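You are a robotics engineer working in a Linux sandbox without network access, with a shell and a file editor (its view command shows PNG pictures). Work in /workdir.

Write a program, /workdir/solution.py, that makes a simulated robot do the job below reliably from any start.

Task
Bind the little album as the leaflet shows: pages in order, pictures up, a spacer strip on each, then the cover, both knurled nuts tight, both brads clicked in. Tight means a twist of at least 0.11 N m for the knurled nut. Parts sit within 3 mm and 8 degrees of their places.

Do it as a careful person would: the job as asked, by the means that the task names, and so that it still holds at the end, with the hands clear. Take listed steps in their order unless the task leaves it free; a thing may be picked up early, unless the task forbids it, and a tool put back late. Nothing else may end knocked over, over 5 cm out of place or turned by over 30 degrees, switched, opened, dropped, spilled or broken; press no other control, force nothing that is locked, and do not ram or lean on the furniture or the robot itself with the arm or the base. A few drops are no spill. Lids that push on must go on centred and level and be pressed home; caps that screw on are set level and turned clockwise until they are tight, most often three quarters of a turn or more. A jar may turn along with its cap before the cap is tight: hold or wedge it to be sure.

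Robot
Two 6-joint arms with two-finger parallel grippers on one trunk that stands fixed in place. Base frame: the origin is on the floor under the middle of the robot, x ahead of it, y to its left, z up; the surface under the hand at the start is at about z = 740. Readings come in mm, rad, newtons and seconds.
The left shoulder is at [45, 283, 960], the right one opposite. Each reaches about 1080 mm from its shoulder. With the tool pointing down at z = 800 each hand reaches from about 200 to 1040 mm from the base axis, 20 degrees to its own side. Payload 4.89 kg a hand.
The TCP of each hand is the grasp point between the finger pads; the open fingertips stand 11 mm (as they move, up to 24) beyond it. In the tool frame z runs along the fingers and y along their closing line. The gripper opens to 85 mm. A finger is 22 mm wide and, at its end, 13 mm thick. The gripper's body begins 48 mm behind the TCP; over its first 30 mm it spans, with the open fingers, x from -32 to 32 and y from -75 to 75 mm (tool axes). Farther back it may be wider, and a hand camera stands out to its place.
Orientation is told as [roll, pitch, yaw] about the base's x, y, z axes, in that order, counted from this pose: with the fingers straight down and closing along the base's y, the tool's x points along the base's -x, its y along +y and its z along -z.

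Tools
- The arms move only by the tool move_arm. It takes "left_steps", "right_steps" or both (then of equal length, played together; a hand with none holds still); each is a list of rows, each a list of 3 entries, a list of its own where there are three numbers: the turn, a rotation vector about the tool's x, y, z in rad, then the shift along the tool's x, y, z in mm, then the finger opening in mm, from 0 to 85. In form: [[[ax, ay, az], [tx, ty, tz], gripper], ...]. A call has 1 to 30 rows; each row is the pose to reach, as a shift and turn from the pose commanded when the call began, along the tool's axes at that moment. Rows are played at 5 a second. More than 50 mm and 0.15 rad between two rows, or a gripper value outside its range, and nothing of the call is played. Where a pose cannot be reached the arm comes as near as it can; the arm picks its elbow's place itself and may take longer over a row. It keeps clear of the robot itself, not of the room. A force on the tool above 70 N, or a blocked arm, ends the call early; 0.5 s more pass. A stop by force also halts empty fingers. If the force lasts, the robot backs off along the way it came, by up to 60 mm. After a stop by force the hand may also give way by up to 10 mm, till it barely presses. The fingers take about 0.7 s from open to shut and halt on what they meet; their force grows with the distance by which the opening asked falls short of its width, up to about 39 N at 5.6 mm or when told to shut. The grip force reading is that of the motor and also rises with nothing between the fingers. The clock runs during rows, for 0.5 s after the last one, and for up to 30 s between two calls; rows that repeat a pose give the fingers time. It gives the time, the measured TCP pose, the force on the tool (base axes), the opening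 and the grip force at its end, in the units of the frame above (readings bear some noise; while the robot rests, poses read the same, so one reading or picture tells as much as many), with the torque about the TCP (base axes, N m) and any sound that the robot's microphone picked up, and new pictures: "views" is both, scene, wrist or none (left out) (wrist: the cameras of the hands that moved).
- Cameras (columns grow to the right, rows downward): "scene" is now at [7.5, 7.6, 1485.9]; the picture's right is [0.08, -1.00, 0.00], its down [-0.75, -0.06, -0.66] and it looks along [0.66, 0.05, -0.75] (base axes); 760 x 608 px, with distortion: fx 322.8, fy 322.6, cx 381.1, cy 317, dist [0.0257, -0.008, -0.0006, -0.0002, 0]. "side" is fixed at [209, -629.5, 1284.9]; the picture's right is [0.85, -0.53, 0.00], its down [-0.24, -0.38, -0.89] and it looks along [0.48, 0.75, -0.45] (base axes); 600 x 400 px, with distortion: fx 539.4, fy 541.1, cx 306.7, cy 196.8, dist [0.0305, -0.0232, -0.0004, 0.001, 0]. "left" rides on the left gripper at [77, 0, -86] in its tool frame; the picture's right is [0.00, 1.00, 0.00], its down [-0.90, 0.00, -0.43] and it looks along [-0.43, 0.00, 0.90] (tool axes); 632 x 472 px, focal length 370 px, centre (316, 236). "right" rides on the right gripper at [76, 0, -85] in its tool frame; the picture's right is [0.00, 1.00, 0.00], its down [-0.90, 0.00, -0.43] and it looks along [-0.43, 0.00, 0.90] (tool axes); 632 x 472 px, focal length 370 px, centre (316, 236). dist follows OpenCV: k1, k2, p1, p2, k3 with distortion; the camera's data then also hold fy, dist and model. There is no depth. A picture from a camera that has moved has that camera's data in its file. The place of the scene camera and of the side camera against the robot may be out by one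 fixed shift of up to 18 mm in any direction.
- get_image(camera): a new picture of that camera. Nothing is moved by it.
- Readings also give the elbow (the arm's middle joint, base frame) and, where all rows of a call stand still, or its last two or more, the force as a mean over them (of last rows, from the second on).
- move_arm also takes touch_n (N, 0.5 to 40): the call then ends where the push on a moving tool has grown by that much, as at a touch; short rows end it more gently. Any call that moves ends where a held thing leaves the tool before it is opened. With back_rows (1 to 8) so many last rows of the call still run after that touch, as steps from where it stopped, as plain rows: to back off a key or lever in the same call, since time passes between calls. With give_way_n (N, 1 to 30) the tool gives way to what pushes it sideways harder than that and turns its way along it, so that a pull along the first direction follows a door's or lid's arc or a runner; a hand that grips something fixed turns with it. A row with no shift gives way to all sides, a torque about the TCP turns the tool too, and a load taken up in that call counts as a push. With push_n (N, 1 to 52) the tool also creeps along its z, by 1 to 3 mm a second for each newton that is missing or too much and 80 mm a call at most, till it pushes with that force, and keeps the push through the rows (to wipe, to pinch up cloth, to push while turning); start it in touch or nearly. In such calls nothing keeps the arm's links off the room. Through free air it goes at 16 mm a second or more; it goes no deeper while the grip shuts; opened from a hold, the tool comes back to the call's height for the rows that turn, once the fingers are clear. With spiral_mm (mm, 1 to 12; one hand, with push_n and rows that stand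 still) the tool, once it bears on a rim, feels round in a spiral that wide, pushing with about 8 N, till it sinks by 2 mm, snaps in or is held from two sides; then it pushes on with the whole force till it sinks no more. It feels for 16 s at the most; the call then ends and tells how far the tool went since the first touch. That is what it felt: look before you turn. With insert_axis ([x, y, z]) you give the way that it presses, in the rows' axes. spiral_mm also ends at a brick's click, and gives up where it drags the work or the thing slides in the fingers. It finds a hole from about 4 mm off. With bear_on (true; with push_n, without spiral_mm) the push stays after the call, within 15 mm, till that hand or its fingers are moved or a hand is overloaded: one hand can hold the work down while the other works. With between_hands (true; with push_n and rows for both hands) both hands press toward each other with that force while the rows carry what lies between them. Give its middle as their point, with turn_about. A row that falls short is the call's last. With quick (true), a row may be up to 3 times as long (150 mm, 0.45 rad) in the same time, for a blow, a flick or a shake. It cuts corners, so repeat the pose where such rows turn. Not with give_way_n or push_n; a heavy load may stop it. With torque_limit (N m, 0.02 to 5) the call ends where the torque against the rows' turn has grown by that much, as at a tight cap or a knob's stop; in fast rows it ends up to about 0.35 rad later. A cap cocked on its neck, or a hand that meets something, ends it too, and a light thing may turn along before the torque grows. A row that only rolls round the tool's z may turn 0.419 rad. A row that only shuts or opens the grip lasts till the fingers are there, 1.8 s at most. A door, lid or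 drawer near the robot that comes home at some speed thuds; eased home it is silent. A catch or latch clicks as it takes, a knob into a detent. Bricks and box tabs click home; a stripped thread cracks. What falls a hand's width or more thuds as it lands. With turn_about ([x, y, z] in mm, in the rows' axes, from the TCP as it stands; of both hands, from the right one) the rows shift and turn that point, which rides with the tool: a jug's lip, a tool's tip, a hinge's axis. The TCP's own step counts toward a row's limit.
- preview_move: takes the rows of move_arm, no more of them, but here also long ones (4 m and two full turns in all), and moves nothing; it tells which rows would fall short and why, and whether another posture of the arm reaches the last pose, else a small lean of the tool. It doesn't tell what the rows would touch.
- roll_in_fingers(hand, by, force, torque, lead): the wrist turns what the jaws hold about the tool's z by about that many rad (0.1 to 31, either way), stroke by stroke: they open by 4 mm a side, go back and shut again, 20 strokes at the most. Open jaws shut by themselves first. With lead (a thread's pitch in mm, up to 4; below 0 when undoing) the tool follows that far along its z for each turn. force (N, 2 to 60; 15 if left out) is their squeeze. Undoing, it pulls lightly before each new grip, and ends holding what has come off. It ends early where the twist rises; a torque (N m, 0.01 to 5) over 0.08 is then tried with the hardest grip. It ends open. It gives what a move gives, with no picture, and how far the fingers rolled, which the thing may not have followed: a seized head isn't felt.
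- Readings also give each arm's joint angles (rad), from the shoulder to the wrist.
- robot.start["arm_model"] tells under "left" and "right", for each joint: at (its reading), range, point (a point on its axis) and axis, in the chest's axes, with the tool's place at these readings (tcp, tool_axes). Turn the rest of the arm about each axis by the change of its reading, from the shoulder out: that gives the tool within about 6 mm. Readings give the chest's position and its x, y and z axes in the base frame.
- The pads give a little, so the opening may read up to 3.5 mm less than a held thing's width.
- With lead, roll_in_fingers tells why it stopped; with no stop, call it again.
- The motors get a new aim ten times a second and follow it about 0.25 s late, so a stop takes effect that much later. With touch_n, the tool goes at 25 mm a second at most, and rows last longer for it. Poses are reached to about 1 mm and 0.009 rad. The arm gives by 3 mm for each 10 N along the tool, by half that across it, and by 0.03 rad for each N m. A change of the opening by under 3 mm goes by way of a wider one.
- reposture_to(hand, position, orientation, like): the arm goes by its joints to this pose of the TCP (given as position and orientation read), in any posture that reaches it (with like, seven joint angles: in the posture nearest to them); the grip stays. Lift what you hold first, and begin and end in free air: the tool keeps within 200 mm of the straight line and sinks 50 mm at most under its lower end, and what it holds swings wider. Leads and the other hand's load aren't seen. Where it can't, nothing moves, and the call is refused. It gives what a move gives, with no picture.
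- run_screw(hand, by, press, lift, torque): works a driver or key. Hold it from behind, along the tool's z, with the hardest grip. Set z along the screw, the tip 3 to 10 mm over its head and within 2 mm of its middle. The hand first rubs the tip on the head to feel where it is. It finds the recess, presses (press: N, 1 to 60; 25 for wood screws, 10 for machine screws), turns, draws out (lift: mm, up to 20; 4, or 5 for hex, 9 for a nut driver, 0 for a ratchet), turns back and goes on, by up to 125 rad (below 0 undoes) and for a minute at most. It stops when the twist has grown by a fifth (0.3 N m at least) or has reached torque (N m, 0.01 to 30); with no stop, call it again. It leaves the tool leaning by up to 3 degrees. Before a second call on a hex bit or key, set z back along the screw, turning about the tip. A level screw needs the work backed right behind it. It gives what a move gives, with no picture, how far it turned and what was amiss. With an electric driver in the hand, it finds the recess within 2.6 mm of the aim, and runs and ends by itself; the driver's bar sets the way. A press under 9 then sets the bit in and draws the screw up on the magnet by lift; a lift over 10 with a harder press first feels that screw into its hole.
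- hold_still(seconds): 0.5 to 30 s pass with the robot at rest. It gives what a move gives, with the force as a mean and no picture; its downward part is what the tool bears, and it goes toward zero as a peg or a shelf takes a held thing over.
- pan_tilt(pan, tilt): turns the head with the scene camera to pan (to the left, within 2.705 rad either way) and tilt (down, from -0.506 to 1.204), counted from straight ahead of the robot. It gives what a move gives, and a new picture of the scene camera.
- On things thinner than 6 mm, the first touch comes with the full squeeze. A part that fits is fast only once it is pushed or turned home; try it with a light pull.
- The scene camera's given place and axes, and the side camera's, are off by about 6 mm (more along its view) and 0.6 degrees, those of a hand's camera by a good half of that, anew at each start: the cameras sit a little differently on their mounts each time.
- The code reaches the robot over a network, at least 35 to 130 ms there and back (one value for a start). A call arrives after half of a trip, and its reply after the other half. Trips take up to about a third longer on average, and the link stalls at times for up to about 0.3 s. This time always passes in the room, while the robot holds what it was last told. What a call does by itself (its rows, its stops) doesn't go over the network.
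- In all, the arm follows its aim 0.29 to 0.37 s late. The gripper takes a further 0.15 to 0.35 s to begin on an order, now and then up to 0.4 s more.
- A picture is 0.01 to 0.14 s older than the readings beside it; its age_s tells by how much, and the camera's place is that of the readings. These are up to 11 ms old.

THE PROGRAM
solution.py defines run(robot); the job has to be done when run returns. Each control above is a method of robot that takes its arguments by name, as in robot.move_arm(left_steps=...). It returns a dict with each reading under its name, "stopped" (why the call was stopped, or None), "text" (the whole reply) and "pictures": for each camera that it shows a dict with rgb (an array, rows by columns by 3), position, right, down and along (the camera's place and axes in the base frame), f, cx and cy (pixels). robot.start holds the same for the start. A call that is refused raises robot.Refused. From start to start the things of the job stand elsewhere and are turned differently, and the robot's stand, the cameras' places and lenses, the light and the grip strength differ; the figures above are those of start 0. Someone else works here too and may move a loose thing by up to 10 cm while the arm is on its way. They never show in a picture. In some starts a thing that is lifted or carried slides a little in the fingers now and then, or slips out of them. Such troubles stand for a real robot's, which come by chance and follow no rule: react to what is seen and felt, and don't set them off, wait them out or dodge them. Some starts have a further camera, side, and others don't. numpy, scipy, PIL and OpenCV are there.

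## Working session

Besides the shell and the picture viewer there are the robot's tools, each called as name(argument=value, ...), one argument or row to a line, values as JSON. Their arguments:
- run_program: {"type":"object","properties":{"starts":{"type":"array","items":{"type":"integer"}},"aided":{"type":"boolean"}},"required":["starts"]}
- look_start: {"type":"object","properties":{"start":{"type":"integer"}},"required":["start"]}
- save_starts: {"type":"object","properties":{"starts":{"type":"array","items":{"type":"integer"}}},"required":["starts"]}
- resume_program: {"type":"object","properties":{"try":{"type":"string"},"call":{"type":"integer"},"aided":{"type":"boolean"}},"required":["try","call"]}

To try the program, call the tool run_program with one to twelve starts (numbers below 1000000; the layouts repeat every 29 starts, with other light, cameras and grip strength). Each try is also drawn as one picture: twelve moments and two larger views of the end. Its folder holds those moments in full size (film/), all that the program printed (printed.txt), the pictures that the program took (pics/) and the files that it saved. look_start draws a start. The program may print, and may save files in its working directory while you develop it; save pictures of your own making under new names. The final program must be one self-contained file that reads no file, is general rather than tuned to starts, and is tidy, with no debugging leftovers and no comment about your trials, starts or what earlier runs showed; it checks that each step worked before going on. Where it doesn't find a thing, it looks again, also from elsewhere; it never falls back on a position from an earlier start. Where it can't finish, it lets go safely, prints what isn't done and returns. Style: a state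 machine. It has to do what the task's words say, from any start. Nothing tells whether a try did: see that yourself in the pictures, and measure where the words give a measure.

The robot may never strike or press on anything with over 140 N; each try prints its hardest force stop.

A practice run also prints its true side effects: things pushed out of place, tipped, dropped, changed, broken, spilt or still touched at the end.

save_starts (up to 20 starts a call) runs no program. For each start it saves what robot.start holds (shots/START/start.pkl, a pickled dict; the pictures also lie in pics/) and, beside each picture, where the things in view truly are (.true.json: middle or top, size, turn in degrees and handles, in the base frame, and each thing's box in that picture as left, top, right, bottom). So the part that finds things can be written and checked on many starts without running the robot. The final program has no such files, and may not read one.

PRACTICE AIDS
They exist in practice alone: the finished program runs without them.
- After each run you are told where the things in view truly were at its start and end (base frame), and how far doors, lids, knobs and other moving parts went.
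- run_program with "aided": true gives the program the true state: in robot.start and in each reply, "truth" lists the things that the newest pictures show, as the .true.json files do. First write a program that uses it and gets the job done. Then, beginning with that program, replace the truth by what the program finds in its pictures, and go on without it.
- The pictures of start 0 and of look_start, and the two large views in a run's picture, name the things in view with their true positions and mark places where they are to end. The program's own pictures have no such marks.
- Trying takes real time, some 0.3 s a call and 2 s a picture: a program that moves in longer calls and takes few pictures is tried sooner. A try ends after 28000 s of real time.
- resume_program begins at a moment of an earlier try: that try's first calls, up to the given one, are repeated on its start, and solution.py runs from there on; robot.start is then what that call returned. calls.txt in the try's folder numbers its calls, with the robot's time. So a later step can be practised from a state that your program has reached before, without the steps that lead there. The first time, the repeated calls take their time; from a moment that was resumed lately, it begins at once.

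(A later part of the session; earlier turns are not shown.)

```bash
cd /workdir; cat src/p4_arm.py src/p5_plans.py
```

```text
# ---------------------------------------------------------------------------
# The arms
# ---------------------------------------------------------------------------

NOTHING = np.zeros((0, 3))


class Stuck(Exception):
    """The job cannot go on."""


class Arm:
    """One arm: its readings, its reach and its moves, all in the board's frame."""

    SIDE_OFFSET, WRIST_OFFSET, WRIST_TO_TCP = 133.3, 99.7, 242.0
    LONGEST, TWIST_RANGE, MOST_ACROSS = 806.0, 2.85, 190.0
    LOOKING_OPENING = 28.0

    def __init__(self, robot, side):
        self.robot, self.side = robot, side
        self.sign = 1 if side == "left" else -1
        start = robot.start
        self.shoulder = np.add(start["chest position"], start["arm_model"][side]["point"][0])
        self.board = np.eye(4)
        self.read(start)
        self.aim = self.tcp.copy()
        self.opening = min(self.width, 85.0)
        self.holds = False      # whether something has been between the fingers since they last shut
        picture = start["pictures"][side]
        self.stated_eye = inv(self.tcp) @ pose(picture["position"], camera_axes(picture))
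        self.eye = self.stated_eye.copy()
        self.felt = np.zeros(2, np.float32)

    def rebase(self, shift):
        """Goes over to a board frame that has this pose in the present one."""
        self.board = self.board @ shift
        self.tcp, self.aim = inv(shift) @ self.tcp, inv(shift) @ self.aim
        self.shoulder = apply(inv(shift), self.shoulder)

    def read(self, reply):
        self.reply = reply
        angles = Rotation.from_euler("xyz", reply[self.side + "_orientation"])
        self.tcp = inv(self.board) @ pose(reply[self.side + "_position"], angles.as_matrix() @ DOWN_AXES)
        self.width = reply[self.side + "_grip_width"]
        self.grip_force = reply[self.side + "_grip_force"]
        self.force = np.array(reply[self.side + "_wrist_force"])
        self.torque = np.array(reply[self.side + "_wrist_torque"])

    def free_yaw(self, frame):
        """The tool's yaw at this place with the last joint in the middle of its range."""
        wrist = frame[:3, 3] - self.WRIST_TO_TCP * frame[:3, 2] - self.shoulder
        offset = math.asin(self.SIDE_OFFSET / max(norm(wrist[:2]), 200))
        return math.atan2(wrist[1], wrist[0]) + self.sign * offset

    def twist(self, frame):
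        """How far the last joint is from the middle of its range."""
        return wrap(hand_angles(frame)[0] - self.free_yaw(frame))

    def reaches(self, frame):
        yaw = self.free_yaw(frame)
        across = np.array([-math.sin(yaw), math.cos(yaw), 0])
        wrist = (frame[:3, 3] - self.WRIST_TO_TCP * frame[:3, 2] + self.sign * self.SIDE_OFFSET * across
                 - self.WRIST_OFFSET * unit(np.cross(frame[:3, 2], across)))
        return (250 < norm(wrist - self.shoulder) < self.LONGEST and self.sign * frame[1, 3] > -self.MOST_ACROSS
                and abs(self.twist(frame)) < self.TWIST_RANGE - 0.3)

    def reaches_down(self, x, y, z=90):
        frame = pose([x, y, z], hand_axes(0))
        return self.reaches(pose(frame[:3, 3], hand_axes(self.free_yaw(frame))))

    def path(self, start, end, step):
        """Poses from start to end; the yaw goes the way that keeps the last joint in range."""
        first, last = (np.r_[frame[:3, 3], self.free_yaw(frame) + self.twist(frame), hand_angles(frame)[1:]]
                       for frame in (start, end))
        change = last - first
        turns = max((abs(change[3]) + 0.5 * norm(change[4:])) / 0.14, norm(change[3:]) / 0.135)
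        count = math.ceil(max(norm(change[:3]) / step, turns, 1))
        between = [first + change * k / count for k in range(1, count + 1)]
        return [pose(numbers[:3], hand_axes(*numbers[3:])) for numbers in between]

    def play(self, frames, views=None, **options):
        """Moves through these poses, one for each row. Returns why it stopped, if it did."""
        if len(frames) > 30:
            return self.play(frames[:25], **options) or self.play(frames[25:], views, **options)
        rows, vector = [], np.zeros(3)
        for frame in frames:
            step = inv(self.aim) @ frame
            short = turn_vector(step)
            vector = min((short, short - 2 * math.pi * unit(short)), key=lambda choice: norm(choice - vector))
            rows.append([vector.round(5).tolist(), step[:3, 3].round(3).tolist(), float(self.opening)])
        self.read(self.robot.move_arm(**{self.side + "_steps": rows}, **options, **({"views": views} if views else {})))
        stopped = self.reply["stopped"] or ""
        self.holds &= self.width > self.opening + 1.0 and "left the tool" not in stopped
        if "lies on the row" in stopped:
            way = unit(frames[-1][:3, 3] - self.aim[:3, 3])
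            self.aim = shifted(self.aim, way * np.dot(self.tcp[:3, 3] - self.aim[:3, 3], way))
        elif stopped or "push_n" in options:
            self.aim = self.tcp.copy()
        else:
            self.aim = frames[-1]
        if norm(self.force) < 3:
            lag = np.clip(self.aim[:3, 3] - self.tcp[:3, 3], -0.7, 0.7)
            slack = np.clip(turn_vector(self.aim[:3, :3] @ self.tcp[:3, :3].T), -0.004, 0.004)
            self.aim = pose(self.tcp[:3, 3] + lag, turn(slack) @ self.tcp[:3, :3])
        return stopped

    def move(self, frame, step=40.0, rest=0, **options):
        return self.play(self.path(self.aim, frame, step) + [frame] * rest, **options)

    def rise(self, distance, step=15.0, **options):
        return self.move(shifted(self.aim, UP * distance), step, **options)

    def lower(self, z, touch):
        """Goes straight down to a height, or until the tool touches something."""
        return self.move(at_height(self.aim, z), step=3.0, touch_n=touch)

    def press(self, force, **options):
        """Pushes straight down, whichever way the tool leans."""
        down = self.aim[:3, :3].T @ -UP
        leaning = {"insert_axis": down.round(4).tolist()} if down[2] < 0.999 else {}
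        return self.play([self.aim] * 5, push_n=force, **leaning, **options)

    def roll(self, angle, step=0.4, lead=0.0, **options):
        """Turns the tool about its own z, clockwise seen from above, following a thread of that lead."""
        angles = np.linspace(0, angle, math.ceil(abs(angle) / step) + 1)[1:]
        return self.play([self.aim @ pose([0, 0, lead * a / (2 * math.pi)], spin(a)) for a in angles], **options)

    def grip(self, opening):
        self.opening, self.holds = opening, opening < self.opening
        self.play([self.aim])

    def settle(self, frame, within=0.55, upright=0.9, tries=2):
        """Takes out what is left between the measured pose and the wanted one."""
        for _ in range(tries):
            miss = frame[:3, 3] - self.tcp[:3, 3]
            slack = turn_vector(frame[:3, :3] @ self.tcp[:3, :3].T)
            if norm(miss[:2]) < within and abs(miss[2]) < upright and norm(slack) < 0.008:
                break
            if self.move(pose(self.aim[:3, 3] + 0.8 * miss, turn(0.5 * slack) @ self.aim[:3, :3]), rest=1):
                break

    def travel(self, target, bench, load=NOTHING, opening=None, **options):
        """Moves to the target over whatever is in the way; the fingers go to a new opening once they are clear.

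        load is the points of a held part, in the tool's frame."""
        opening = self.opening if opening is None else opening
        points = np.vstack([hand_points(self.opening), hand_points(opening), load])
        frames = [self.aim] + self.path(self.aim, target, 40.0)
        floors = np.array([bench.safe_height(frame, points) for frame in frames])
        floors[1:-1] = np.maximum(floors[1:-1], np.maximum(floors[:-2], floors[2:]))
        rows = np.arange(len(frames))
        heights = (floors - 25 * abs(rows - rows[:, None])).max(axis=1)
        frames = [at_height(frame, max(z, frame[2, 3])) for frame, z in zip(frames, heights)]
        if frames[0][2, 3] > self.aim[2, 3] + 1:
            stopped = self.rise(frames[0][2, 3] - self.aim[2, 3])
            if stopped:
                return stopped
        self.opening = opening
        if frames[-1][2, 3] > target[2, 3] + 0.1:
            frames += frames[-1:] + self.path(frames[-1], target, 15.0)
        return self.play(frames[1:] + [target], **options)

    def park(self, bench):
        spot = pose([-200, self.sign * 440, 220], hand_axes(0))
        if norm(self.tcp[:3, 3] - spot[:3, 3]) > 20:
            self.travel(spot, bench)

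    def viewpoint(self, target, distance, yaw, aside=0.0, lean=(0.0, 0.0)):
        """A pose in reach from which the camera sees the target ahead of the fingers, as nearly as it can."""
        outward = unit((target - self.shoulder)[:2])
        in_tool = self.eye[:3, 3] + distance * np.array([-0.22, 0, 0.975]) + [0, aside, 0]
        for extra in np.arange(0, 1.6, 0.05):
            more, back = min(extra, 0.8), 400 * max(extra - 0.8, 0)
            axes = hand_axes(yaw, lean[0] + more * outward[1], lean[1] - more * outward[0])
            frame = pose(target - axes @ in_tool - back * np.r_[outward, 0], axes)
            if self.reaches(shifted(frame, 15 * UP)):
                return frame
        raise Stuck("a spot that has to be looked at is out of reach")

    def look(self, bench, *viewpoint, **options):
        frame = self.viewpoint(*viewpoint, **options)
        frame = at_height(frame, max(frame[2, 3], bench.safe_height(frame, hand_points(self.LOOKING_OPENING))))
        self.travel(frame, bench, opening=self.LOOKING_OPENING, views="wrist")
        return View(self)


# ---------------------------------------------------------------------------
# Planning how to take a part and where to put it
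# ---------------------------------------------------------------------------

STEEPEST_LEAN, WIDEST = 0.8, 85.0
LEAN_AT_ALBUM = {"page": 0.22, "strip": 0.22, "nut": 0.02, "brad": 0.45}
MOST_OFF_MIDDLE = {"page": 24, "strip": 24, "nut": 1, "brad": 6}


@dataclass
class Grasp:
    """The tool's pose on a part, the part's width between the pads and the opening to come down with."""
    arm: Arm
    handle: Handle
    frame: np.ndarray
    width: float
    opening: float
    cost: float


@dataclass
class Plan:
    """A grasp and the pose to bring the part to: its seat, or a clear spot to take it from again."""
    grasp: Grasp
    goal: np.ndarray
    to_seat: bool


def lean_of(frame):
    return math.pi - tilt(frame)


def closing_axes(kind, handle, place):
    """Directions along which the fingers may shut on a part, each with a cost."""
    if kind.flat:
        own, level = place[:3, handle.axis], unit(np.cross(place[:3, 1], UP))
        axes = [(level, 0.0)] if kind is STRIP else [(own, 1.5 * handle.raised + 4 * handle.axis)]
        if kind is not STRIP and not handle.raised and abs(own[2]) > 0.06:
            axes += [(unit(own + level), 8.0), (level, 10.0)]
        return [(side * axis, cost) for axis, cost in axes for side in (-1, 1)]
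    count = 12 if kind is BRAD else 24
    axes = [(place[:3, :3] @ spin(k * 2 * math.pi / count)[0], 2.0 * (kind is BRAD and k % 2)) for k in range(count)]
    if abs(place[2, 2]) < 0.98:
        axes += [(side * unit(np.cross(place[:3, 2], UP)), 3.0 * (kind is BRAD)) for side in (-1, 1)]
    return [(axis, cost + 4 * abs(axis[2])) for axis, cost in axes if abs(axis[2]) < 0.38]


def approaches(kind, handle, place):
    """The tool's axes for each way of coming down on a part, with a cost."""
    for across, cost in closing_axes(kind, handle, place):
        down = unit(across * across[2] - UP)
        upright = np.c_[np.cross(across, down), across, down]
        if kind.flat:
            along = place[:3, 1 - handle.axis] @ upright
            square = math.atan(-along[2] / along[0])
            leans = square + np.array([0, -0.1, 0.1, -0.2, 0.2, -0.35, 0.35, -0.55, 0.55])
        else:
            normal = -place[:3, 2] @ upright
            square = math.atan2(normal[0], normal[2])
            leans = np.r_[square + np.array([0, -0.2, 0.2, -0.4, 0.4]), [-0.75, -0.4, 0, 0.4, 0.75] if abs(square) > 0.2 else []]
        for lean in leans:
            axes = upright @ turn([0, lean, 0])
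            if lean_of(axes) < STEEPEST_LEAN:
                yield axes, cost + (12 if kind.flat else 5) * min(abs(lean - square), 0.6) + 0.5 * abs(lean)


def grasp_at(kind, handle, place, frame, gap, bench, grid):
    """Centres the tool on a handle and sinks it as far as there is room.

    Returns its pose, the handle's width and how far the pads reach over their contacts, or None."""
    skin = apply(inv(frame) @ place, handle.skin)
    between = abs(skin[:, 0]) < 10.5
    skin, foot = skin[between], skin[between & (handle.skin[:, 2] == handle.skin[:, 2].min())]
    if len(skin) < 6 or (handle.raised and len(foot) < 12):
        return None
    low, high = skin[:, 1].min(), skin[:, 1].max()
    width, deepest = high - low, (foot[:, 2].min() if handle.raised else skin[:, 2].max()) - handle.spare
    if not kind.flat and width < 17:
        return None
    frame = frame @ pose([0, (low + high) / 2, deepest - tip_reach(width - 2 * (not kind.flat))])
    points = hand_points(min(width + 2 * gap, WIDEST), width)
    back = max(0.0, 0.2 - bench.clearances(grid, frame, points).min()) / -frame[2, 2]
    frame = frame @ pose([0, 0, -back])
    overlap = deepest - back - max(skin[abs(skin[:, 1] - side) < 0.5, 2].min() for side in (low, high))
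    least = 4.0 if not kind.flat else 1.2 if kind is STRIP and abs(place[2, 0]) > 0.3 else 2.7
    if overlap < least or bench.clearances(grid, frame, points).min() < 0.1:
        return None
    return frame, width, overlap


def alike(frame, other):
    return norm(frame[:3, 3] - other[:3, 3]) < 9 and abs(frame[:3, 1] @ other[:3, 1]) > 0.9 and frame[:3, 2] @ other[:3, 2] > 0.97


def grasps(kind, place, arms, bench, grid, failed=()):
    """The ways to take a part that leave the hand clear of a height map, the best first."""
    found = []
    offsets = [0, -7, 7, -14, 14, -21, 21, -30, 30, -40, 40] if kind.flat else [0, -5, 5]
    ways = [(handle, *approach) for handle in kind.handles for approach in approaches(kind, handle, place)]
    for (handle, axes, cost), offset in itertools.product(ways, offsets):
        middle = apply(place, handle.skin.mean(axis=0) * kind.flat)
        for gap in (6.0, 3.0):
            fit = grasp_at(kind, handle, place, pose(middle + offset * axes[:, 0], axes), gap, bench, grid)
            if fit:
                frame, width, overlap = fit
                opening = min(width + 2 * gap, WIDEST)
                wider = np.vstack([hand_points(opening + 5) + [dx, 0, 0] for dx in (-3, 3)])
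                total = (cost + abs(offset) * (0.1 if kind.flat else 0.6) + 0.5 * (6 - gap)
                         + (4 * max(0.0, 3.7 - overlap) if kind.flat else max(0.0, 7 - overlap))
                         + 3 * (bench.clearances(grid, frame, wider).min() < -1)
                         + 6 * sum(alike(frame, old) for old in failed))
                found += [Grasp(arm, handle, frame, width, opening, total + effort(arm, arm.aim, frame))
                          for arm in arms if arm.reaches(shifted(frame, 30 * UP))]
                break
    return sorted(found, key=lambda grasp: grasp.cost)


def effort(arm, start, end):
    return norm(end[:3, 3] - start[:3, 3]) / 300 + 0.3 * abs(arm.twist(end) - arm.twist(start))


def release_lift(bench, grid, frame, width):
    """How far above a pose the hand has to stop so that it can open."""
    return max(0.0, 0.5 - bench.clearances(grid, frame, hand_points(width + 8, width + 2)).min())


def can_seat(kind, grasp, held, seat, bench, grid):
    """Whether a part that lies like this in the fingers can be brought to a seat and let go there."""
    frame = seat @ inv(held)
    hover = shifted(frame, UP * (POST_TOP + 8 + kind.rest - seat[2, 3]))
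    return (lean_of(frame) < LEAN_AT_ALBUM[kind.family] and abs(held[0, 3]) < MOST_OFF_MIDDLE[kind.family]
            and (kind is BRAD or abs(held[1, 2]) < 0.03) and grasp.arm.reaches(hover)
            and release_lift(bench, grid, frame, grasp.width) < (8 if kind.flat else 0.1))


def plan_to_seat(kind, sighting, options, bench, grid):
    """Straight to the album, which needs a part whose lie in the fingers can be trusted."""
    if not sighting.level and kind in (STRIP, NUT):
        return None
    pairs = [(grasp, inv(grasp.frame) @ sighting.place, seat) for grasp in options[:300] for seat in bench.seats(kind)]
    for grasp, held, seat in sorted(pairs, key=lambda pair: pair[0].cost + effort(pair[0].arm, pair[0].frame, pair[2] @ inv(pair[1]))):
        if can_seat(kind, grasp, held, seat, bench, grid):
            return Plan(grasp, seat, True)
    return None


def righted(kind, held, yaw):
    """The tool's axes that bring a held part as near to level as leaning about the closing line can."""
    if kind.flat:
        along = held[:3, np.argmax(abs(held[0, :2]))]
        lean = math.atan(along[2] / along[0])
    else:
        lean = math.atan2(held[0, 2], -held[2, 2])
    return hand_axes(yaw) @ turn([0, np.clip(lean, -0.75, 0.75), 0])


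def clear_spots(kind, near, arms, bench):
    """Spots on the felt, in reach of an arm that can work at the album, the handiest first, and the room around them."""
    room = cv2.distanceTransform(np.uint8((bench.cautious == 0) & (bench.floor == 0)), cv2.DIST_L2, 5)
    seat = bench.seats(kind)[0][:3, 3]
    placers = [arm for arm in arms if arm.reaches_down(*seat[:2], 130)] or [min(arms, key=lambda arm: norm(arm.shoulder - seat))]
    spots = corners(np.arange(-170, 91, 10), np.arange(-330, 331, 10), [0])
    space = bench.lookup(room, spots)
    costs = norm(spots - near[:3, 3], axis=1) + 0.5 * norm(spots, axis=1) - 5 * np.minimum(space, 50)
    enough = kind.skin[:, 0].max() + (10 if kind.family == "page" else 22)
    return [spots[k] for k in np.argsort(costs) if space[k] > enough
            and any(arm.reaches_down(spots[k, 0] + 15, spots[k, 1]) for arm in placers)], room


def aside_goal(kind, arm, held, width, spots, room, bench):
    """The pose in which to let go of a held part at one of these spots, or None."""
    for spot, change in itertools.product(spots, np.array([0, 1, -1, 2, -2, 3, -3]) * math.pi / 6):
        axes = righted(kind, held, hand_angles(arm.aim)[0] + change)
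        goal = pose(spot, axes @ held[:3, :3])
        points = apply(goal, kind.points)
        if bench.lookup(room, points).min() > 7:
            goal = shifted(goal, -UP * points[:, 2].min())
            frame = goal @ inv(held)
            lift = release_lift(bench, bench.cautious, frame, width)
            if arm.reaches(shifted(frame, 40 * UP)) and lift < 8:
                return shifted(goal, UP * lift)
    return None


def plan_aside(kind, sighting, options, arms, bench):
    """To a clear spot, where the part comes to lie level and in reach."""
    def cost(grasp):
        held = inv(grasp.frame) @ sighting.place
        return grasp.cost + (0 if kind.flat else 12 * max(0.0, tilt(righted(kind, held, 0) @ held[:3, :3]) - 0.3))

    spots, room = clear_spots(kind, sighting.place, arms, bench)
    for grasp in sorted(options, key=cost)[:12]:
        goal = aside_goal(kind, grasp.arm, inv(grasp.frame) @ sighting.place, grasp.width, spots[:150], room, bench)
        if goal is not None:
            return Plan(grasp, goal, False)
    return None


def plan_drag(place, arms, bench):
    """For a strip that is hemmed in or too far: the arm, and where its shut fingers press on it and slide it to."""
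    level = pose(place[:3, 3], spin(heading(place)))
    ways = [(abs(length - 30) * (1 if length > 30 else 4) + 60 * abs(angle), pose(length * spin(way)[0], spin(angle)))
            for length in (5, 10, 20, 30, 45, 60) for way in np.arange(8) * math.pi / 4 for angle in (0, -0.1, 0.1, -0.4, 0.4)]
    fingertips = np.vstack([hand_points(0) + [0, dy, 0] for dy in (-1.5, 1.5)])

    def slides(frame, points, motion, room):
        steps = [level @ pose(share * motion[:3, 3], spin(share * heading(motion))) @ inv(level) for share in np.linspace(0, 1, 6)]
        return all(bench.clearances(bench.cautious, step @ frame, points).min() > room for step in steps)

    def can_be_taken(end):
        for yaw, offset in itertools.product((-math.pi / 2, math.pi / 2), (0, -20, 20, -40, 40)):
            start = pose(end[:3, 3] + offset * end[:3, 1], hand_axes(heading(end) + yaw))
            fit = grasp_at(STRIP, STRIP.handles[0], end, start, 4.5, bench, bench.cautious)
            if fit and any(arm.reaches(shifted(fit[0], 50 * UP)) for arm in arms):
                return True
        return False

    for _, motion in sorted(ways, key=lambda way: way[0]):
        end = level @ motion
        if end[0, 3] < TABLE_FRONT + 7 or not slides(place, STRIP.skin * [0.75, 0.97, 0], motion, -1) or not can_be_taken(end):
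            continue
        for lean, aside, side, arm in itertools.product((0, 0.3, 0.5), (0, -4, 4, -8, 8), (-1, 1), arms):
            if lean:
                axes = hand_axes(heading(level) + (side + 1) * math.pi / 2) @ turn([0, lean, 0])
            else:
                axes = hand_axes(heading(level) + side * math.pi / 2)
            contact = [11 * np.sign(-axes[2, 0]) if lean else 0, 0, tip_reach(0)]
            frame = pose(apply(level, [aside, 0, STRIP.rest]) - axes @ contact, axes)
            if arm.reaches(shifted(frame, 30 * UP)) and slides(frame, fingertips, motion, 1):
                return arm, frame, end @ inv(level) @ frame
    return None
```

```bash
cd /workdir; cat src/p6_job.py
```

```text
# ---------------------------------------------------------------------------
# The job, as a state machine
# ---------------------------------------------------------------------------

class State(enum.Enum):
    LOCATE_BOARD = enum.auto()
    CALIBRATE = enum.auto()
    NEXT_STEP = enum.auto()
    SURVEY = enum.auto()
    FIND = enum.auto()
    PLAN = enum.auto()
    DRAG = enum.auto()
    PICK = enum.auto()
    CARRY = enum.auto()
    SET_ASIDE = enum.auto()
    STACK = enum.auto()
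    THREAD = enum.auto()
    TIGHTEN = enum.auto()
    CLICK = enum.auto()
    CHECK = enum.auto()
    FINISH = enum.auto()
    GIVE_UP = enum.auto()
    END = enum.auto()


class Job:
    """Each state is a method of the same name that does its work and returns the next state."""

    HEAD_POSES = [(0.1, 0.85), (0.5, 0.85), (-0.4, 0.85), (0.1, 0.6), (0.1, 1.1)]
    STATIONS = {"right": [(-130, -60), (-130, -310), (70, -310), (70, -60)], "left": [(-130, 230), (70, 230)]}
    MOST_PLANS, MOST_SURVEYS = 14, 4
    SEATING_TORQUE, TIGHT_TORQUES = 0.07, (0.15, 0.22)
    TORQUE_PER_GRIP = 0.0085    # what the pads pass on to a nut without slipping, in N m for each N

    def __init__(self, robot):
        self.robot, self.bench = robot, Bench()
        self.arms = [Arm(robot, side) for side in ("right", "left")]
        self.scene, self.head_poses = robot.start["pictures"]["scene"], list(self.HEAD_POSES)
        self.located = False
        self.guesses = {}       # for each kind, the poses where such a part may lie
        self.kind = None        # the kind of part of the present step
        self.sighting = None    # that part as it was last seen
        self.route = None       # the plan for it
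        self.held = None        # its pose in the tool's frame while it is in the fingers
        self.left_at = None     # where it was when it last left the fingers
        self.seat = None        # its place in the album
        self.blocked = False    # whether the album was felt to be higher than it should be
        self.failed = []        # the grasps that did not work in this step
        self.plans = self.surveys = self.looks = 0

    def run(self):
        state = State.LOCATE_BOARD
        while state is not State.END:
            try:
                state = getattr(self, state.name.lower())()
            except (Stuck, self.robot.Refused) as trouble:
                print(f"Stopped in {state.name}: {trouble}")
                state = State.END if state is State.GIVE_UP else State.GIVE_UP

    # -- Helpers -------------------------------------------------------------

    def use(self, arm):
        """Sends the other arm out of the way."""
        for other in self.arms:
            if other is not arm:
                other.park(self.bench)
        self.arm = arm
        return arm

    def use_arm_for(self, x, y):
        """Keeps to the present arm if that can point straight down at this spot."""
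        return self.use(min(self.arms, key=lambda arm: 2 * (not arm.reaches_down(x, y)) + (arm is not self.arm)))

    def load(self):
        return apply(self.held, self.kind.points)

    def look_again_at(self, place):
        self.guesses[self.kind].insert(0, place)
        return State.FIND

    def let_go(self):
        """Opens the fingers a little and returns where the part then is."""
        self.left_at, self.held = self.arm.tcp @ self.held, None
        self.arm.grip(min(self.route.grasp.width + 8, WIDEST))
        return self.left_at

    def after_drop(self):
        """A part that fell over the album may have come down on the posts."""
        self.left_at = levelled(self.let_go(), self.kind.rest)
        self.arm.rise(40)
        return State.CHECK if self.kind.flat and norm(self.left_at[:2, 3]) < 120 else self.look_again_at(self.left_at)

    def touch_height(self, x, y, highest, lowest):
        """The height at which the shut fingers touch something at this spot."""
        arm, tip = self.arm, tip_reach(0)
        starts = [pose([x, y, highest + tip + 6], hand_axes(yaw)) for yaw in (-math.pi / 2, math.pi / 2)]
        start = min(starts, key=lambda start: 9 * (not arm.reaches(start)) + effort(arm, arm.aim, start))
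        arm.travel(start, self.bench, opening=0.0)
        arm.lower(lowest + tip, touch=3)
        return arm.tcp[2, 3] - tip

    # -- Finding the board ---------------------------------------------------

    def locate_board(self):
        votes, board = board_from_scene(self.scene) if self.scene else (0.0, None)
        self.scene = None
        if votes > 2.5:
            for arm in self.arms:
                arm.rebase(inv(arm.board) @ board)
            self.located = True
            return State.CALIBRATE
        if not self.head_poses:
            raise Stuck("the project board was not found")
        for arm in self.arms:
            arm.move(inv(arm.board) @ pose([400, arm.sign * 450, 1080], hand_axes(0)))
        pan, down = self.head_poses.pop(0)
        self.scene = self.robot.pan_tilt(pan=pan, tilt=down)["pictures"]["scene"]
        return State.LOCATE_BOARD

    def calibrate(self):
        """Each arm measures the board, and its own camera's mount, from several sides of the jig."""
        for arm in self.arms:
            self.use(arm)
            jig = np.zeros(3)
            views = [arm.look(self.bench, jig, 300, 0)]
            felt = corners(np.arange(-170, 90, 4), np.arange(-300, 80, 4), [0])[:, None]
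            in_view = views[0].sample(np.uint8(views[0].free), felt) > 0
            arm.felt = np.median(views[0].sample(log_tints(views[0].image), felt)[in_view], axis=0)
            views[0].update()
            score, shift = jig_from_view(views[0])
            if score < 0.6:
                return State.LOCATE_BOARD
            arm.rebase(shift)
            for distance, yaw, lean in ((215, -1.3, (0, 0)), (215, 0, (-0.4, 0)), (215, 1.3, (0, -0.1)), (230, 0, (0, 0.22))):
                views.append(arm.look(self.bench, jig, distance, arm.sign * yaw, lean=(arm.sign * lean[0], lean[1])))
            for reaches in ((14, 10, 6, 3), (6, 3, 2), (3, 2)):
                for view in views:
                    view.update()
                numbers, count, share = fit_board(views, self.bench, np.array([5, 5, 5, 0.6, 0.6, 0.6, 10, 10, 1, 3]), reaches)
                arm.eye = arm.eye @ nudge(numbers[:6])
                arm.rebase(board_shift(numbers[6:]))
            if count < 300 or share < 0.7:
                arm.eye = arm.stated_eye.copy()
                return State.LOCATE_BOARD
            error = self.touch_height(-14, 0, BACK_COVER_TOP + 4, BACK_COVER_TOP - 4) - BACK_COVER_TOP
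            note("cal", arm.side, arm.board[:3, 3], heading(arm.board), count, share, error)
            if abs(error) < 2.5:
                arm.rebase(pose(UP * error))
                arm.eye = pose(-UP * error) @ arm.eye
        return State.NEXT_STEP

    def follow_board(self, view):
        """Keeps up with the board if it has been nudged."""
        numbers, count, share = fit_board([view], self.bench, np.array([1e-3] * 6 + [4, 4, 1e-3, 1]), (8, 4, 2))
        note("board", numbers[6:], count, share)
        if count > 60 and share > 0.7 and norm(numbers[6:8]) + 0.4 * abs(numbers[9]) > 0.9:
            for arm in self.arms:
                arm.rebase(board_shift(numbers[6:]))
            view.update()

    # -- Finding a part ------------------------------------------------------

    def next_step(self):
        if len(self.bench.placed) == len(LEAFLET_STEPS):
            return State.FINISH
        self.kind = LEAFLET_STEPS[len(self.bench.placed)]
        self.seat = self.bench.seats(self.kind)[0]
        self.failed, self.plans, self.surveys, self.looks = [], 0, 0, 0
        return State.FIND

    def survey(self):
        """Looks over the whole table, each time from other places, and notes where the parts seem to lie."""
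        if self.surveys == self.MOST_SURVEYS:
            raise Stuck(f"no {self.kind.name} was found")
        yaw, shift = [(0, (0, 0)), (0.7, (-40, 60)), (-0.7, (40, -60)), (0, (90, 0))][self.surveys]
        self.surveys += 1
        views = []
        for arm in sorted(self.arms, key=lambda arm: arm is not self.arm):
            self.use(arm)
            views += [arm.look(self.bench, np.r_[np.add(station, shift), 0], 330, yaw) for station in self.STATIONS[arm.side]]
        self.bench.note_loose(views, np.zeros(3), 700)
        for kind in {kind for kind in LEAFLET_STEPS[len(self.bench.placed):] if kind.flat == self.kind.flat}:
            heights = [kind.rest + z for z in ((RAIL_TOP,) if kind.family == "page" else (-BOARD_THICKNESS, 3))]
            found = spot(kind, views, self.bench, np.zeros(3), 520, heights)
            found.sort(key=lambda pair: (pair[0] < 0.65, norm(pair[1][:2, 3]) if kind is STRIP else -pair[0]))
            note("survey", kind.name, [(round(score, 2), place[:2, 3]) for score, place in found])
            self.guesses[kind] = [place for _, place in found]
        return State.FIND

    def close_views(self, guess):
        """Two views of a spot, and the hand's yaw in them. Beside the album, both are taken from the outside."""
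        kind, centre = self.kind, guess[:3, 3]
        arm = self.use(self.arms[int(centre[1] > 70)])
        middle = arm.free_yaw(pose(centre, hand_axes(0)))
        yaw = middle + wrap(heading(guess) + math.pi / 2 - middle, math.pi) if kind.flat else (0, 0.8, -0.8)[self.looks % 3]
        way = self.bench.off_album(centre)
        x, y = 0.3 * unit(way) * (norm(way) < 40)
        self.looks += 1
        return [arm.look(self.bench, centre, 210 if kind.flat else 180, yaw, aside, (-y, x)) for aside in (-55, 55)], yaw

    def find(self):
        """Looks closely at the next spot where the part may lie. It asks for less once the table has been searched in vain."""
        kind, bench = self.kind, self.bench
        if not self.guesses.get(kind):
            return State.SURVEY
        guess = self.guesses[kind].pop(0)
        top, leniency = guess[:3, 2], 0.07 * max(self.surveys - 1, 0)
        for _ in range(3):
            centre = guess[:3, 3]
            views, yaw = self.close_views(guess)
            self.sighting = sight(kind, views, bench, centre, top, 0.55 - leniency)
            note("seen", kind.name, self.sighting)
            if self.sighting is None or not bench.may_hold_parts(*self.sighting.place[:2, 3]):
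                break
            guess = self.sighting.place
            if norm(guess[:2, 3] - centre[:2]) < 22 and (not kind.flat or abs(wrap(heading(guess) + math.pi / 2 - yaw, math.pi)) < 0.6):
                if self.sighting.agreement < (0.7 if self.sighting.level else 0.62) - leniency:
                    break
                bench.note_loose(views, centre, 110, but=(kind, guess))
                self.guesses[kind] = [other for other in self.guesses[kind] if norm(other[:2, 3] - guess[:2, 3]) > 12]
                return State.PLAN
        return State.FIND

    def plan(self):
        kind, sighting, bench = self.kind, self.sighting, self.bench
        self.plans += 1
        if self.plans > self.MOST_PLANS:
            raise Stuck(f"the {kind.name} could not be put in its place")
        seat = self.seat_under(sighting.place)
        if seat is not None and not self.blocked:
            self.seat, self.left_at = seat, sighting.place
            return State.TIGHTEN if kind is NUT else State.CHECK
        if self.blocked and norm((sighting.place - self.seat)[:2, 3]) > 90:
            return State.CHECK
        for grid in (bench.cautious, bench.fixed):
            options = grasps(kind, sighting.place, self.arms, bench, grid, self.failed)
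            direct = plan_to_seat(kind, sighting, options, bench, grid) if len(self.failed) < 3 else None
            self.route = direct or plan_aside(kind, sighting, options, self.arms, bench)
            if self.route:
                note("plan", self.route)
                self.seat, self.blocked = self.route.goal if self.route.to_seat else self.seat, False
                return State.PICK
            if kind is STRIP and grid is bench.cautious:
                self.route = plan_drag(sighting.place, self.arms, bench)
                if self.route:
                    return State.DRAG
        return State.CHECK if self.blocked else State.FIND

    # -- Taking and carrying -------------------------------------------------

    def drag(self):
        """Slides a strip into the open with the shut fingertips."""
        arm, start, end = self.route
        self.use(arm).travel(shifted(start, 10 * UP), self.bench, opening=0.0)
        arm.lower(start[2, 3] - 3, touch=3)
        if arm.tcp[2, 3] < start[2, 3] + 3:
            arm.move(at_height(end, arm.aim[2, 3]), step=2.0, push_n=4)
        return self.look_again_at(end @ inv(start) @ self.sighting.place)

    def pick(self):
        """Makes sure from above that the part is still there, comes down on it and grips it."""
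        kind, place, grasp, bench = self.kind, self.sighting.place, self.route.grasp, self.bench
        arm, height = self.use(grasp.arm), grasp.frame[2, 3]
        over_part = apply(place, kind.points)[:, 2].max() + tip_reach(grasp.opening) + 12
        above = at_height(grasp.frame, max(height + 28, over_part, bench.safe_height(grasp.frame, hand_points(grasp.opening))))
        arm.travel(above, bench, opening=grasp.opening, views="wrist")
        matcher = Matcher(kind, [View(arm)], bench, place)
        now = matcher.refine(place, [5, 5, 0, 0, 0, 10 * kind.flat], (3, 1), axes=np.eye(3))
        note("before", now[:3, 3] - place[:3, 3], norm(turn_vector(inv(place) @ now)), matcher.agreement(now, unseen=2.0))
        moved = norm(now[:3, 3] - place[:3, 3]) > 3 or norm(turn_vector(inv(place) @ now)) > 0.08
        if moved or matcher.agreement(now, unseen=1.0) < 0.75 * min(self.sighting.agreement, 0.75):
            self.failed.append(grasp.frame)
            return self.look_again_at(place)
        arm.settle(above, within=0.9, tries=1)
        advance = tip_reach(grasp.width) - tip_reach(grasp.opening)
        if arm.lower(height - (advance + 3 if grasp.handle.raised else 0.3), touch=3):
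            height = arm.tcp[2, 3] + advance - 0.3
        if height > grasp.frame[2, 3] + 2.2:
            self.failed.append(grasp.frame)
            return self.look_again_at(place)
        arm.settle(at_height(grasp.frame, height), within=0.8, upright=0.45, tries=3)
        self.held = inv(grasp.frame) @ place
        if not grasp.handle.raised:
            self.held[[0, 2], 3] = (inv(arm.tcp) @ place)[[0, 2], 3]
        arm.grip(grasp.width - 8 if self.route.to_seat else 0.0)
        if not arm.holds or (self.route.to_seat and abs(arm.width - grasp.width) > (1.5 if kind.flat else 3)):
            self.failed.append(grasp.frame)
            return self.look_again_at(self.let_go())
        return State.CARRY if self.route.to_seat else State.SET_ASIDE

    def carry(self):
        """Brings the part over its seat and sees how it lies in the fingers."""
        kind, arm, bench = self.kind, self.arm, self.bench
        for _ in range(3):
            frame = self.seat @ inv(self.held)
            hover = at_height(frame, bench.safe_height(frame, np.vstack([hand_points(arm.width), self.load()])))
            arm.travel(hover, bench, self.load(), views="wrist")
            if not arm.holds:
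                return self.after_drop()
            view = View(arm)
            expected = view.hand @ self.held
            matcher = Matcher(kind, [view], bench, expected)
            seen = matcher.refine(expected, [8, 0.3, 0, 0, 30 * kind.flat, 0], axes=view.hand[:3, :3])
            slide, swung = norm((seen - expected)[:3, 3]), norm(turn_vector(inv(expected) @ seen))
            note("in hand", (seen - expected)[:3, 3] @ view.hand[:3, :3], swung, matcher.agreement(seen), matcher.cost(expected), matcher.cost(seen))
            if matcher.agreement(seen) < 0.6:
                break
            if slide < (1.2 if kind.family == "page" else 2.5) and swung < (0.035 if kind.family == "page" else 0.08):
                arm.settle(hover)
                if not arm.holds:
                    return self.after_drop()
                return State.STACK if kind.flat else State.THREAD if kind is NUT else State.CLICK
            self.held = inv(view.hand) @ seen
            if kind.family != "page" or not can_seat(kind, self.route.grasp, self.held, self.seat, bench, bench.fixed):
                break
        return self.reroute()

    def reroute(self):
        """Changes the plan for the held part: it is to be put down and taken afresh."""
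        spots, room = clear_spots(self.kind, self.arm.tcp, self.arms, self.bench)
        goal = aside_goal(self.kind, self.arm, self.held, self.route.grasp.width, spots, room, self.bench)
        if goal is None:
            raise Stuck(f"there is no room to put the {self.kind.name} down")
        self.route = Plan(self.route.grasp, goal, False)
        return State.SET_ASIDE

    def set_aside(self):
        """Puts the held part down on the felt. A strip that stands on its edge is then pushed over."""
        arm, frame = self.arm, self.route.goal @ inv(self.held)
        arm.travel(shifted(frame, 15 * UP), self.bench, self.load())
        if not arm.holds:
            return self.after_drop()
        if arm.lower(frame[2, 3] + 0.3, touch=2.5):
            arm.rise(0.7)
        on_edge = self.kind is STRIP and arm.width < 7
        self.left_at, self.held, self.failed = at_height(arm.tcp @ self.held, self.kind.rest), None, []
        arm.grip(min(arm.width + 8, WIDEST))
        if on_edge:
            raised = at_height(arm.aim, 10.5 + tip_reach(arm.opening))
            arm.play(arm.path(arm.aim, raised, 5.0) + [raised @ pose([0, y, 0]) for y in range(0, 17, 4)])
        return self.look_again_at(self.left_at)

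    # -- Putting a part in its place -----------------------------------------

    def feed(self, z, slack, force):
        """Lowers the held part to a height of the tool, feeling for the way where it catches. Tells if it got there."""
        arm = self.arm
        for _ in range(3):
            arm.lower(z, touch=4)
            if arm.tcp[2, 3] < z + slack or not arm.holds:
                break
            arm.press(force, spiral_mm=3)
            if arm.tcp[2, 3] < z + slack or not arm.holds:
                break
        return arm.tcp[2, 3] < z + slack and arm.holds

    def start_over(self):
        """After a part would not go in."""
        if not self.arm.holds:
            return self.look_again_at(self.let_go())
        return self.reroute()

    def stack(self):
        frame = self.seat @ inv(self.held)
        lift = max(0.8, release_lift(self.bench, self.bench.cautious, frame, self.route.grasp.width))
        under_shoulder = COVER_TOP - 0.5 - (self.seat[2, 3] - self.kind.rest)
        if not self.feed(frame[2, 3] + lift, 2.0, 6) and self.arm.holds and self.arm.tcp[2, 3] - frame[2, 3] > min(under_shoulder, 13):
            return self.start_over()
        self.let_go()
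        return State.CHECK

    def thread(self):
        """Sets the nut on its post and gives it the first turn. A nut that slides on over the thread has not caught."""
        arm, frame = self.arm, self.seat @ inv(self.held)
        caught = frame[2, 3] + THREAD_START - COVER_TOP
        if not self.feed(caught - 4, 6.0, 5) or arm.tcp[2, 3] < caught - 1.8 or norm((arm.tcp - frame)[:2, 3]) > 5:
            return self.start_over()
        arm.roll(arm.twist(arm.aim) + arm.TWIST_RANGE, lead=THREAD_PITCH, torque_limit=self.SEATING_TORQUE)
        self.let_go()
        return State.TIGHTEN

    def tighten(self):
        """Runs the nut down stroke by stroke, then turns it slowly until it has twice resisted with the full torque."""
        post, stops = pose([*self.seat[:2, 3], COVER_TOP + 4.5 + tip_reach(22)], hand_axes(0)), 0
        arm = self.use_arm_for(*post[:2, 3])
        if norm((arm.tcp - post)[:3, 3]) > 10:
            arm.travel(shifted(post, 20 * UP), self.bench, opening=31.0)
            arm.lower(post[2, 3], touch=3)
        for _ in range(18):
            arm.roll(arm.twist(arm.aim) - (1.0 if stops else arm.TWIST_RANGE) or 0.01)
            arm.settle(pose(post[:3, 3], hand_axes(hand_angles(arm.aim)[0])), within=0.7)
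            arm.grip(0.0 if stops else 14.0)
            if not arm.holds:
                break
            if stops:
                limit = float(np.clip(self.TORQUE_PER_GRIP * arm.grip_force, *self.TIGHT_TORQUES))
                stopped = arm.roll(1.8, step=0.06, lead=THREAD_PITCH, torque_limit=limit)
            else:
                stopped = arm.roll(arm.twist(arm.aim) + arm.TWIST_RANGE, lead=THREAD_PITCH, torque_limit=self.SEATING_TORQUE)
            stops = stops + 1 if "torque" in stopped else 0
            note("stroke", stops, arm.twist(arm.tcp))
            arm.grip(31.0)
            if stops == 3:
                return State.CHECK
        arm.grip(31.0)
        return self.look_again_at(self.seat)

    def click(self):
        """Presses the brad into its hole until it snaps, or at least holds against a light pull."""
        arm, frame = self.arm, self.seat @ inv(self.held)
        arm.lower(frame[2, 3] - 1, touch=4)
        clicked = "snap" in arm.reply["text"]
        for force in (10, 16):
            if clicked or not arm.holds:
                break
            arm.press(force, spiral_mm=3)
            clicked = "snap" in arm.reply["text"]
        note("brad", clicked, arm.tcp[2, 3] - frame[2, 3])
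        if not clicked and arm.holds and arm.tcp[2, 3] < frame[2, 3] + 1.5:
            arm.move(shifted(frame, 1.5 * UP), step=1.0, rest=2)
            clicked = arm.force[2] < -1.8
        if not clicked:
            return self.start_over()
        self.let_go()
        return State.CHECK

    def seat_under(self, place):
        """The seat that a part in this pose lies on or over, if any."""
        for seat in self.bench.seats(self.kind):
            aligned = not self.kind.flat or abs(wrap(heading(place) - heading(seat))) < 0.08
            if aligned and norm((place - seat)[:2, 3]) < 3.5 and place[2, 3] > seat[2, 3] - 4 and tilt(place) < 0.5:
                return seat
        return None

    def check(self):
        """Feels how high the part lies, presses it home if it hangs, and sees that it is where it belongs."""
        kind, seat = self.kind, self.seat
        top = seat[2, 3] + kind.top
        x, y = (23, 0) if kind.flat else seat[:2, 3]
        arm = self.use_arm_for(x, y)
        excess = self.touch_height(x, y, POST_TOP + 8, top - 4.5) - top
        if excess > 1.2 and kind is not NUT:
            arm.press(8 if kind.flat else 15)
            excess = arm.tcp[2, 3] - tip_reach(0) - top
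        self.blocked = excess > 1.5 and kind is not NUT
        view = arm.look(self.bench, seat[:3, 3], 200, hand_angles(arm.aim)[0])
        self.follow_board(view)
        matcher = Matcher(kind, [view], self.bench, seat)
        place = matcher.refine(seat, [5, 5, 0, 0, 0, 10 * kind.flat])
        note("check", kind.name, excess, (place - seat)[:2, 3], wrap(heading(place) - heading(seat)), matcher.agreement(place))
        if not -2.2 < excess < 1.5 or matcher.agreement(place) < 0.65 or self.seat_under(place) is None:
            return self.look_again_at(self.left_at)
        self.bench.placed.append((kind, seat))
        self.bench.refresh()
        return State.NEXT_STEP

    # -- Ending --------------------------------------------------------------

    def finish(self):
        for arm in sorted(self.arms, key=lambda arm: arm is not self.arm):
            arm.park(self.bench)
        print("The album is bound.")
        return State.END

    def give_up(self):
        left = LEAFLET_STEPS[len(self.bench.placed):]
        print("Not done:", ", ".join(kind.name for kind in left))
        if self.held is not None:
            self.arm.lower(tip_reach(0) - BOARD_THICKNESS, touch=3)
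            self.let_go()
        if self.located:
            for arm in sorted(self.arms, key=lambda arm: arm is not self.arm):
                arm.park(self.bench)
        return State.END


def run(robot):
    Job(robot).run()
```

```bash
cd /workdir; cat src/dev_record.py; cat tmp/ed1.py; cat dev/par.sh; cat tmp/t33.py; cat dev/dslib.py; cat dev/odd.sh
```

```text
# ---- development only: record the calls
import pickle, builtins, time as _time, traceback
DROP = {}
_logf = open('log.txt', 'w')
def print(*a):
    t = ' '.join(str(x) for x in a); _logf.write(t + '\n'); _logf.flush()
    if t.startswith(('Stopped', 'Not done', 'The album')): builtins.print(t)
np.set_printoptions(suppress=True, linewidth=200, precision=2)
def _fmt(x):
    if isinstance(x, (float, np.floating)): return '%.3f' % x
    if isinstance(x, Sighting): return 'at %s yaw %.2f tilt %.2f level %s agr %.2f' % (x.place[:3, 3], heading(x.place), tilt(x.place), x.level, x.agreement)
    if isinstance(x, Plan):
        g = x.grasp; return '%s at %s ang %s w %.1f open %.1f cost %.1f -> %s %s yaw %.2f tilt %.2f' % (g.arm.side + ' PHOTO' * g.handle.raised, g.frame[:3, 3], hand_angles(g.frame), g.width, g.opening, g.cost, 'seat' if x.to_seat else 'ASIDE', x.goal[:3, 3], heading(x.goal), tilt(x.goal))
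    return x
def note(*a): print(' *', *[_fmt(x) for x in a])
def _wrap_state(name):
    f = getattr(Job, name)
    def g(self):
        self.robot.step = len(self.bench.placed); self.robot.family = self.kind and self.kind.family; self.robot.tag = name; print(name.upper(), self.kind.name if self.kind else '', '#%d' % len(self.robot.calls))
        self.robot.frames.append((len(self.robot.calls), [(a.side, a.eye, a.board, a.felt) for a in self.arms], [(LEAFLET_STEPS.index(k), p) for k, p in self.bench.placed], self.held, self.sighting))
        return f(self)
    setattr(Job, name, g)
for _s in State:
    if _s is not State.END: _wrap_state(_s.name.lower())
class Recorder:
    def __init__(s, robot):
        s._r = robot; s.start = robot.start; s.Refused = robot.Refused; s.calls = []; s.tag = ''; s.frames = []; s.drops = {}; s.step = 0; s.family = ''; s.rng = np.random.default_rng(int(robot.start['pictures']['scene']['rgb'].sum()))
        s.calls.append(('start', {}, s._pack(robot.start), ''))
    def _pack(s, r):
        r = dict(r)
        r['pictures'] = {k: {**v, 'rgb': cv2.imencode('.png', v['rgb'])[1]} for k, v in (r.get('pictures') or {}).items()}
        return r
    def __getattr__(s, name):
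        f = getattr(s._r, name)
        def call(**kw):
            side = 'left' if 'left_steps' in kw else 'right'; drop = False
            if name == 'move_arm' and s.tag == 'carry' and 'views' in kw and s.drops.get(s.step, 0) < 1 and s.rng.random() < DROP.get(s.family, 0):
                rows = kw[side + '_steps']; k = int(s.rng.integers(max(0, len(rows) - 4), max(1, len(rows)))); drop = True; s.drops[s.step] = 1
                g = rows[0][2]; kw = dict(kw); kw[side + '_steps'] = [[a, b, g if i < k - 1 else min(85.0, g + 22)] for i, (a, b, _) in enumerate(rows[:k + 2])]
            r = f(**kw)
            if drop: r = dict(r); r['stopped'] = 'the held thing left the tool'; r['text'] += '\nforced: the held thing left the tool'
            s.calls.append((name, kw, s._pack(r), s.tag))
            side = 'left' if 'left_steps' in kw else 'right'
            if name == 'move_arm':
                rows = kw[side + '_steps']
                print('   #%d t%.0f %s n%d g%.0f' % (len(s.calls) - 1, r['time_s'], side[0], len(rows), rows[-1][2]), {k: v for k, v in kw.items() if 'steps' not in k} or '',
                      r[side + '_position'], r[side + '_orientation'], 'w', r[side + '_grip_width'], r[side + '_grip_force'], 'F', r[side + '_wrist_force'], 'Tz', r[side + '_wrist_torque'][2],
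                      [l[:110] for l in r['text'].split('\n') if not l.startswith(('left', 'right', 'chest', 'head', 'time', 'truth'))] or '')
            return r
        return call
TEST = None
if TEST:
    LEAFLET_STEPS[:] = TEST
    _plan = Job.plan
    def _skip(self):
        self.bench.placed.append((self.kind, pose([0, 0, 10]))); return State.NEXT_STEP
    Job.plan = _skip
_finish = Job.finish
def _measure(self):
    for x, y in POSTS if MEASURE else ():
        post = pose([x, y, COVER_TOP + 4.5 + tip_reach(22)], hand_axes(0)); arm = self.use_arm_for(x, y)
        arm.travel(shifted(post, 20 * UP), self.bench, opening=31.0); arm.lower(post[2, 3], touch=3); arm.settle(post)
        def truth():
            return [t.get('yaw') for t in arm.reply.get('truth') or [] if t['name'] in ('knurled nut', 'front cover')]
        arm.play([arm.aim] * 8, views='wrist'); zero = arm.torque[2]; rows = [truth()]
        arm.grip(14.0)
        for k in range(14):
            arm.play([arm.aim @ pose(axes=spin(0.03))] * 6, views='wrist' if k % 3 == 1 else None)
            rows.append((round(heading(arm.tcp @ pose(axes=DOWN_AXES)), 3), round(arm.torque[2] - zero, 2), truth() if k % 3 == 1 else ''))
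            if abs(arm.torque[2] - zero) > 0.26: break
        note('measure', rows); arm.grip(31.0)
    return _finish(self)
MEASURE = False
Job.finish = _measure
_run = run
def run(robot):
    rec = Recorder(robot); t = _time.process_time()
    try:
        _run(rec)
    except Exception:
        print(traceback.format_exc()); builtins.print(traceback.format_exc()[-600:])
    finally:
        print('cpu', _time.process_time() - t)
        for k in range(0, len(rec.calls), 200): pickle.dump(rec.calls[k:k + 200], open('calls%d.pkl' % (k // 200), 'wb'))
        pickle.dump([(n, a, p, h, None if g is None else g.place) for n, a, p, h, g in rec.frames], open('frames.pkl', 'wb'))
import re
def sub(f, old, new, count=1):
    s=open(f).read()
    assert s.count(old)>=1, (f, old)
    assert count!=1 or s.count(old)==1, (f, old, s.count(old))
    open(f,'w').write(s.replace(old,new))
P1,P2,P3,P4,P5,P6=['/workdir/src/'+n for n in ('p1_geometry.py','p2_models.py','p3_vision.py','p4_arm.py','p5_plans.py','p6_job.py')]
export OMP_NUM_THREADS=1 OPENBLAS_NUM_THREADS=1; s=$1; f=$2; shift 2
python $s $f 0 2 "$@" > tmp/o0 2>&1 & python $s $f 1 2 "$@" > tmp/o1 2>&1; wait; sort tmp/o0 tmp/o1
# sight() on recorded cases: python tmp/t33.py family part parts [pattern] [all]
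exec(open('dev/dslib.py').read())
pat=sys.argv[4] if len(sys.argv)>4 else '*'; ALL=len(sys.argv)>5
for d in cases(sys.argv[1],pat,part=(int(sys.argv[2]),int(sys.argv[3]))):
    t0=time.time(); k=d['kind']
    s=sight(k,d['views'],d['bench'],d['centre'],UP,0.55)
    off=norm((d['true']-d['centre'])[:2]) if d['true'] is not None else 999
    if s is None:
        if off<110: print(d['name'],k.name,'NONE true',d['true'],d['tilt'],'off %.0f'%off,flush=True)
        continue
    err=apply(s.place,[0,0,-2*(k is BRAD)])-(d['true'] if d['true'] is not None else 0); tl=math.degrees(tilt(s.place))
    dt=abs(tl-(d['tilt'] or 0)); 
    if k is STRIP: dt=min(dt,abs(180-tl-(d['tilt'] or 0)))
    ok=s.agreement>(0.7 if s.level else 0.62)
    if ALL or not ok and off<110 or ok and (norm(err[:2])>1.8 or abs(err[2])>3 or dt>12):
        print(d['name'],k.name,'ok' if ok else 'REJ','true',d['true'],d['tilt'],'off %.0f'%off,'seen tilt %.0f'%tl,int(s.level),'err',err,'agr %.2f'%s.agreement,'%.1fs'%(time.time()-t0),flush=True)
exec(open('/workdir/dev/off.py').read()); exec(open('/workdir/dev/replay.py').read())
KIND={k.name:k for k in LEAFLET_STEPS}
def cases(family,pattern='*',keep=lambda d:True,part=(0,1)):
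    for f in sorted(glob.glob('/workdir/tmp/ds/%s/%s.pkl'%(family,pattern)))[part[0]::part[1]]:
        d=pickle.load(open(f,'rb'))
        if not keep(d): continue
        for r in d['replies']:
            for v in r['pictures'].values(): v['rgb']=cv2.imdecode(v['rgb'],1)
        A=Arm(types.SimpleNamespace(start=d['start']),d['side']); A.eye,A.board,A.felt=d['cal']
        d['views']=[mkview(A,r) for r in d['replies']]; d['arm']=A; d['name']=f.split('/')[-1][:-4]; d['kind']=KIND[d['kind']]
        b=Bench(); b.placed=[(LEAFLET_STEPS[i],p) for i,p in d['placed']]; b.refresh(); d['bench']=b
        yield d
cd /workdir; python dev/brief.py "$@" | sed 's/([^)]*)//g' | grep -v ": F \(SURVEY F \)\?\(~0\.[0-9]* \)\?P C \(St @*K\|Th @*Ti K\|Cl @*<snap#[0-9]*> K\) *\(B[-0-9.,]* *\)\?$" | grep -v "^LOC CAL $" | cut -c1-250
```

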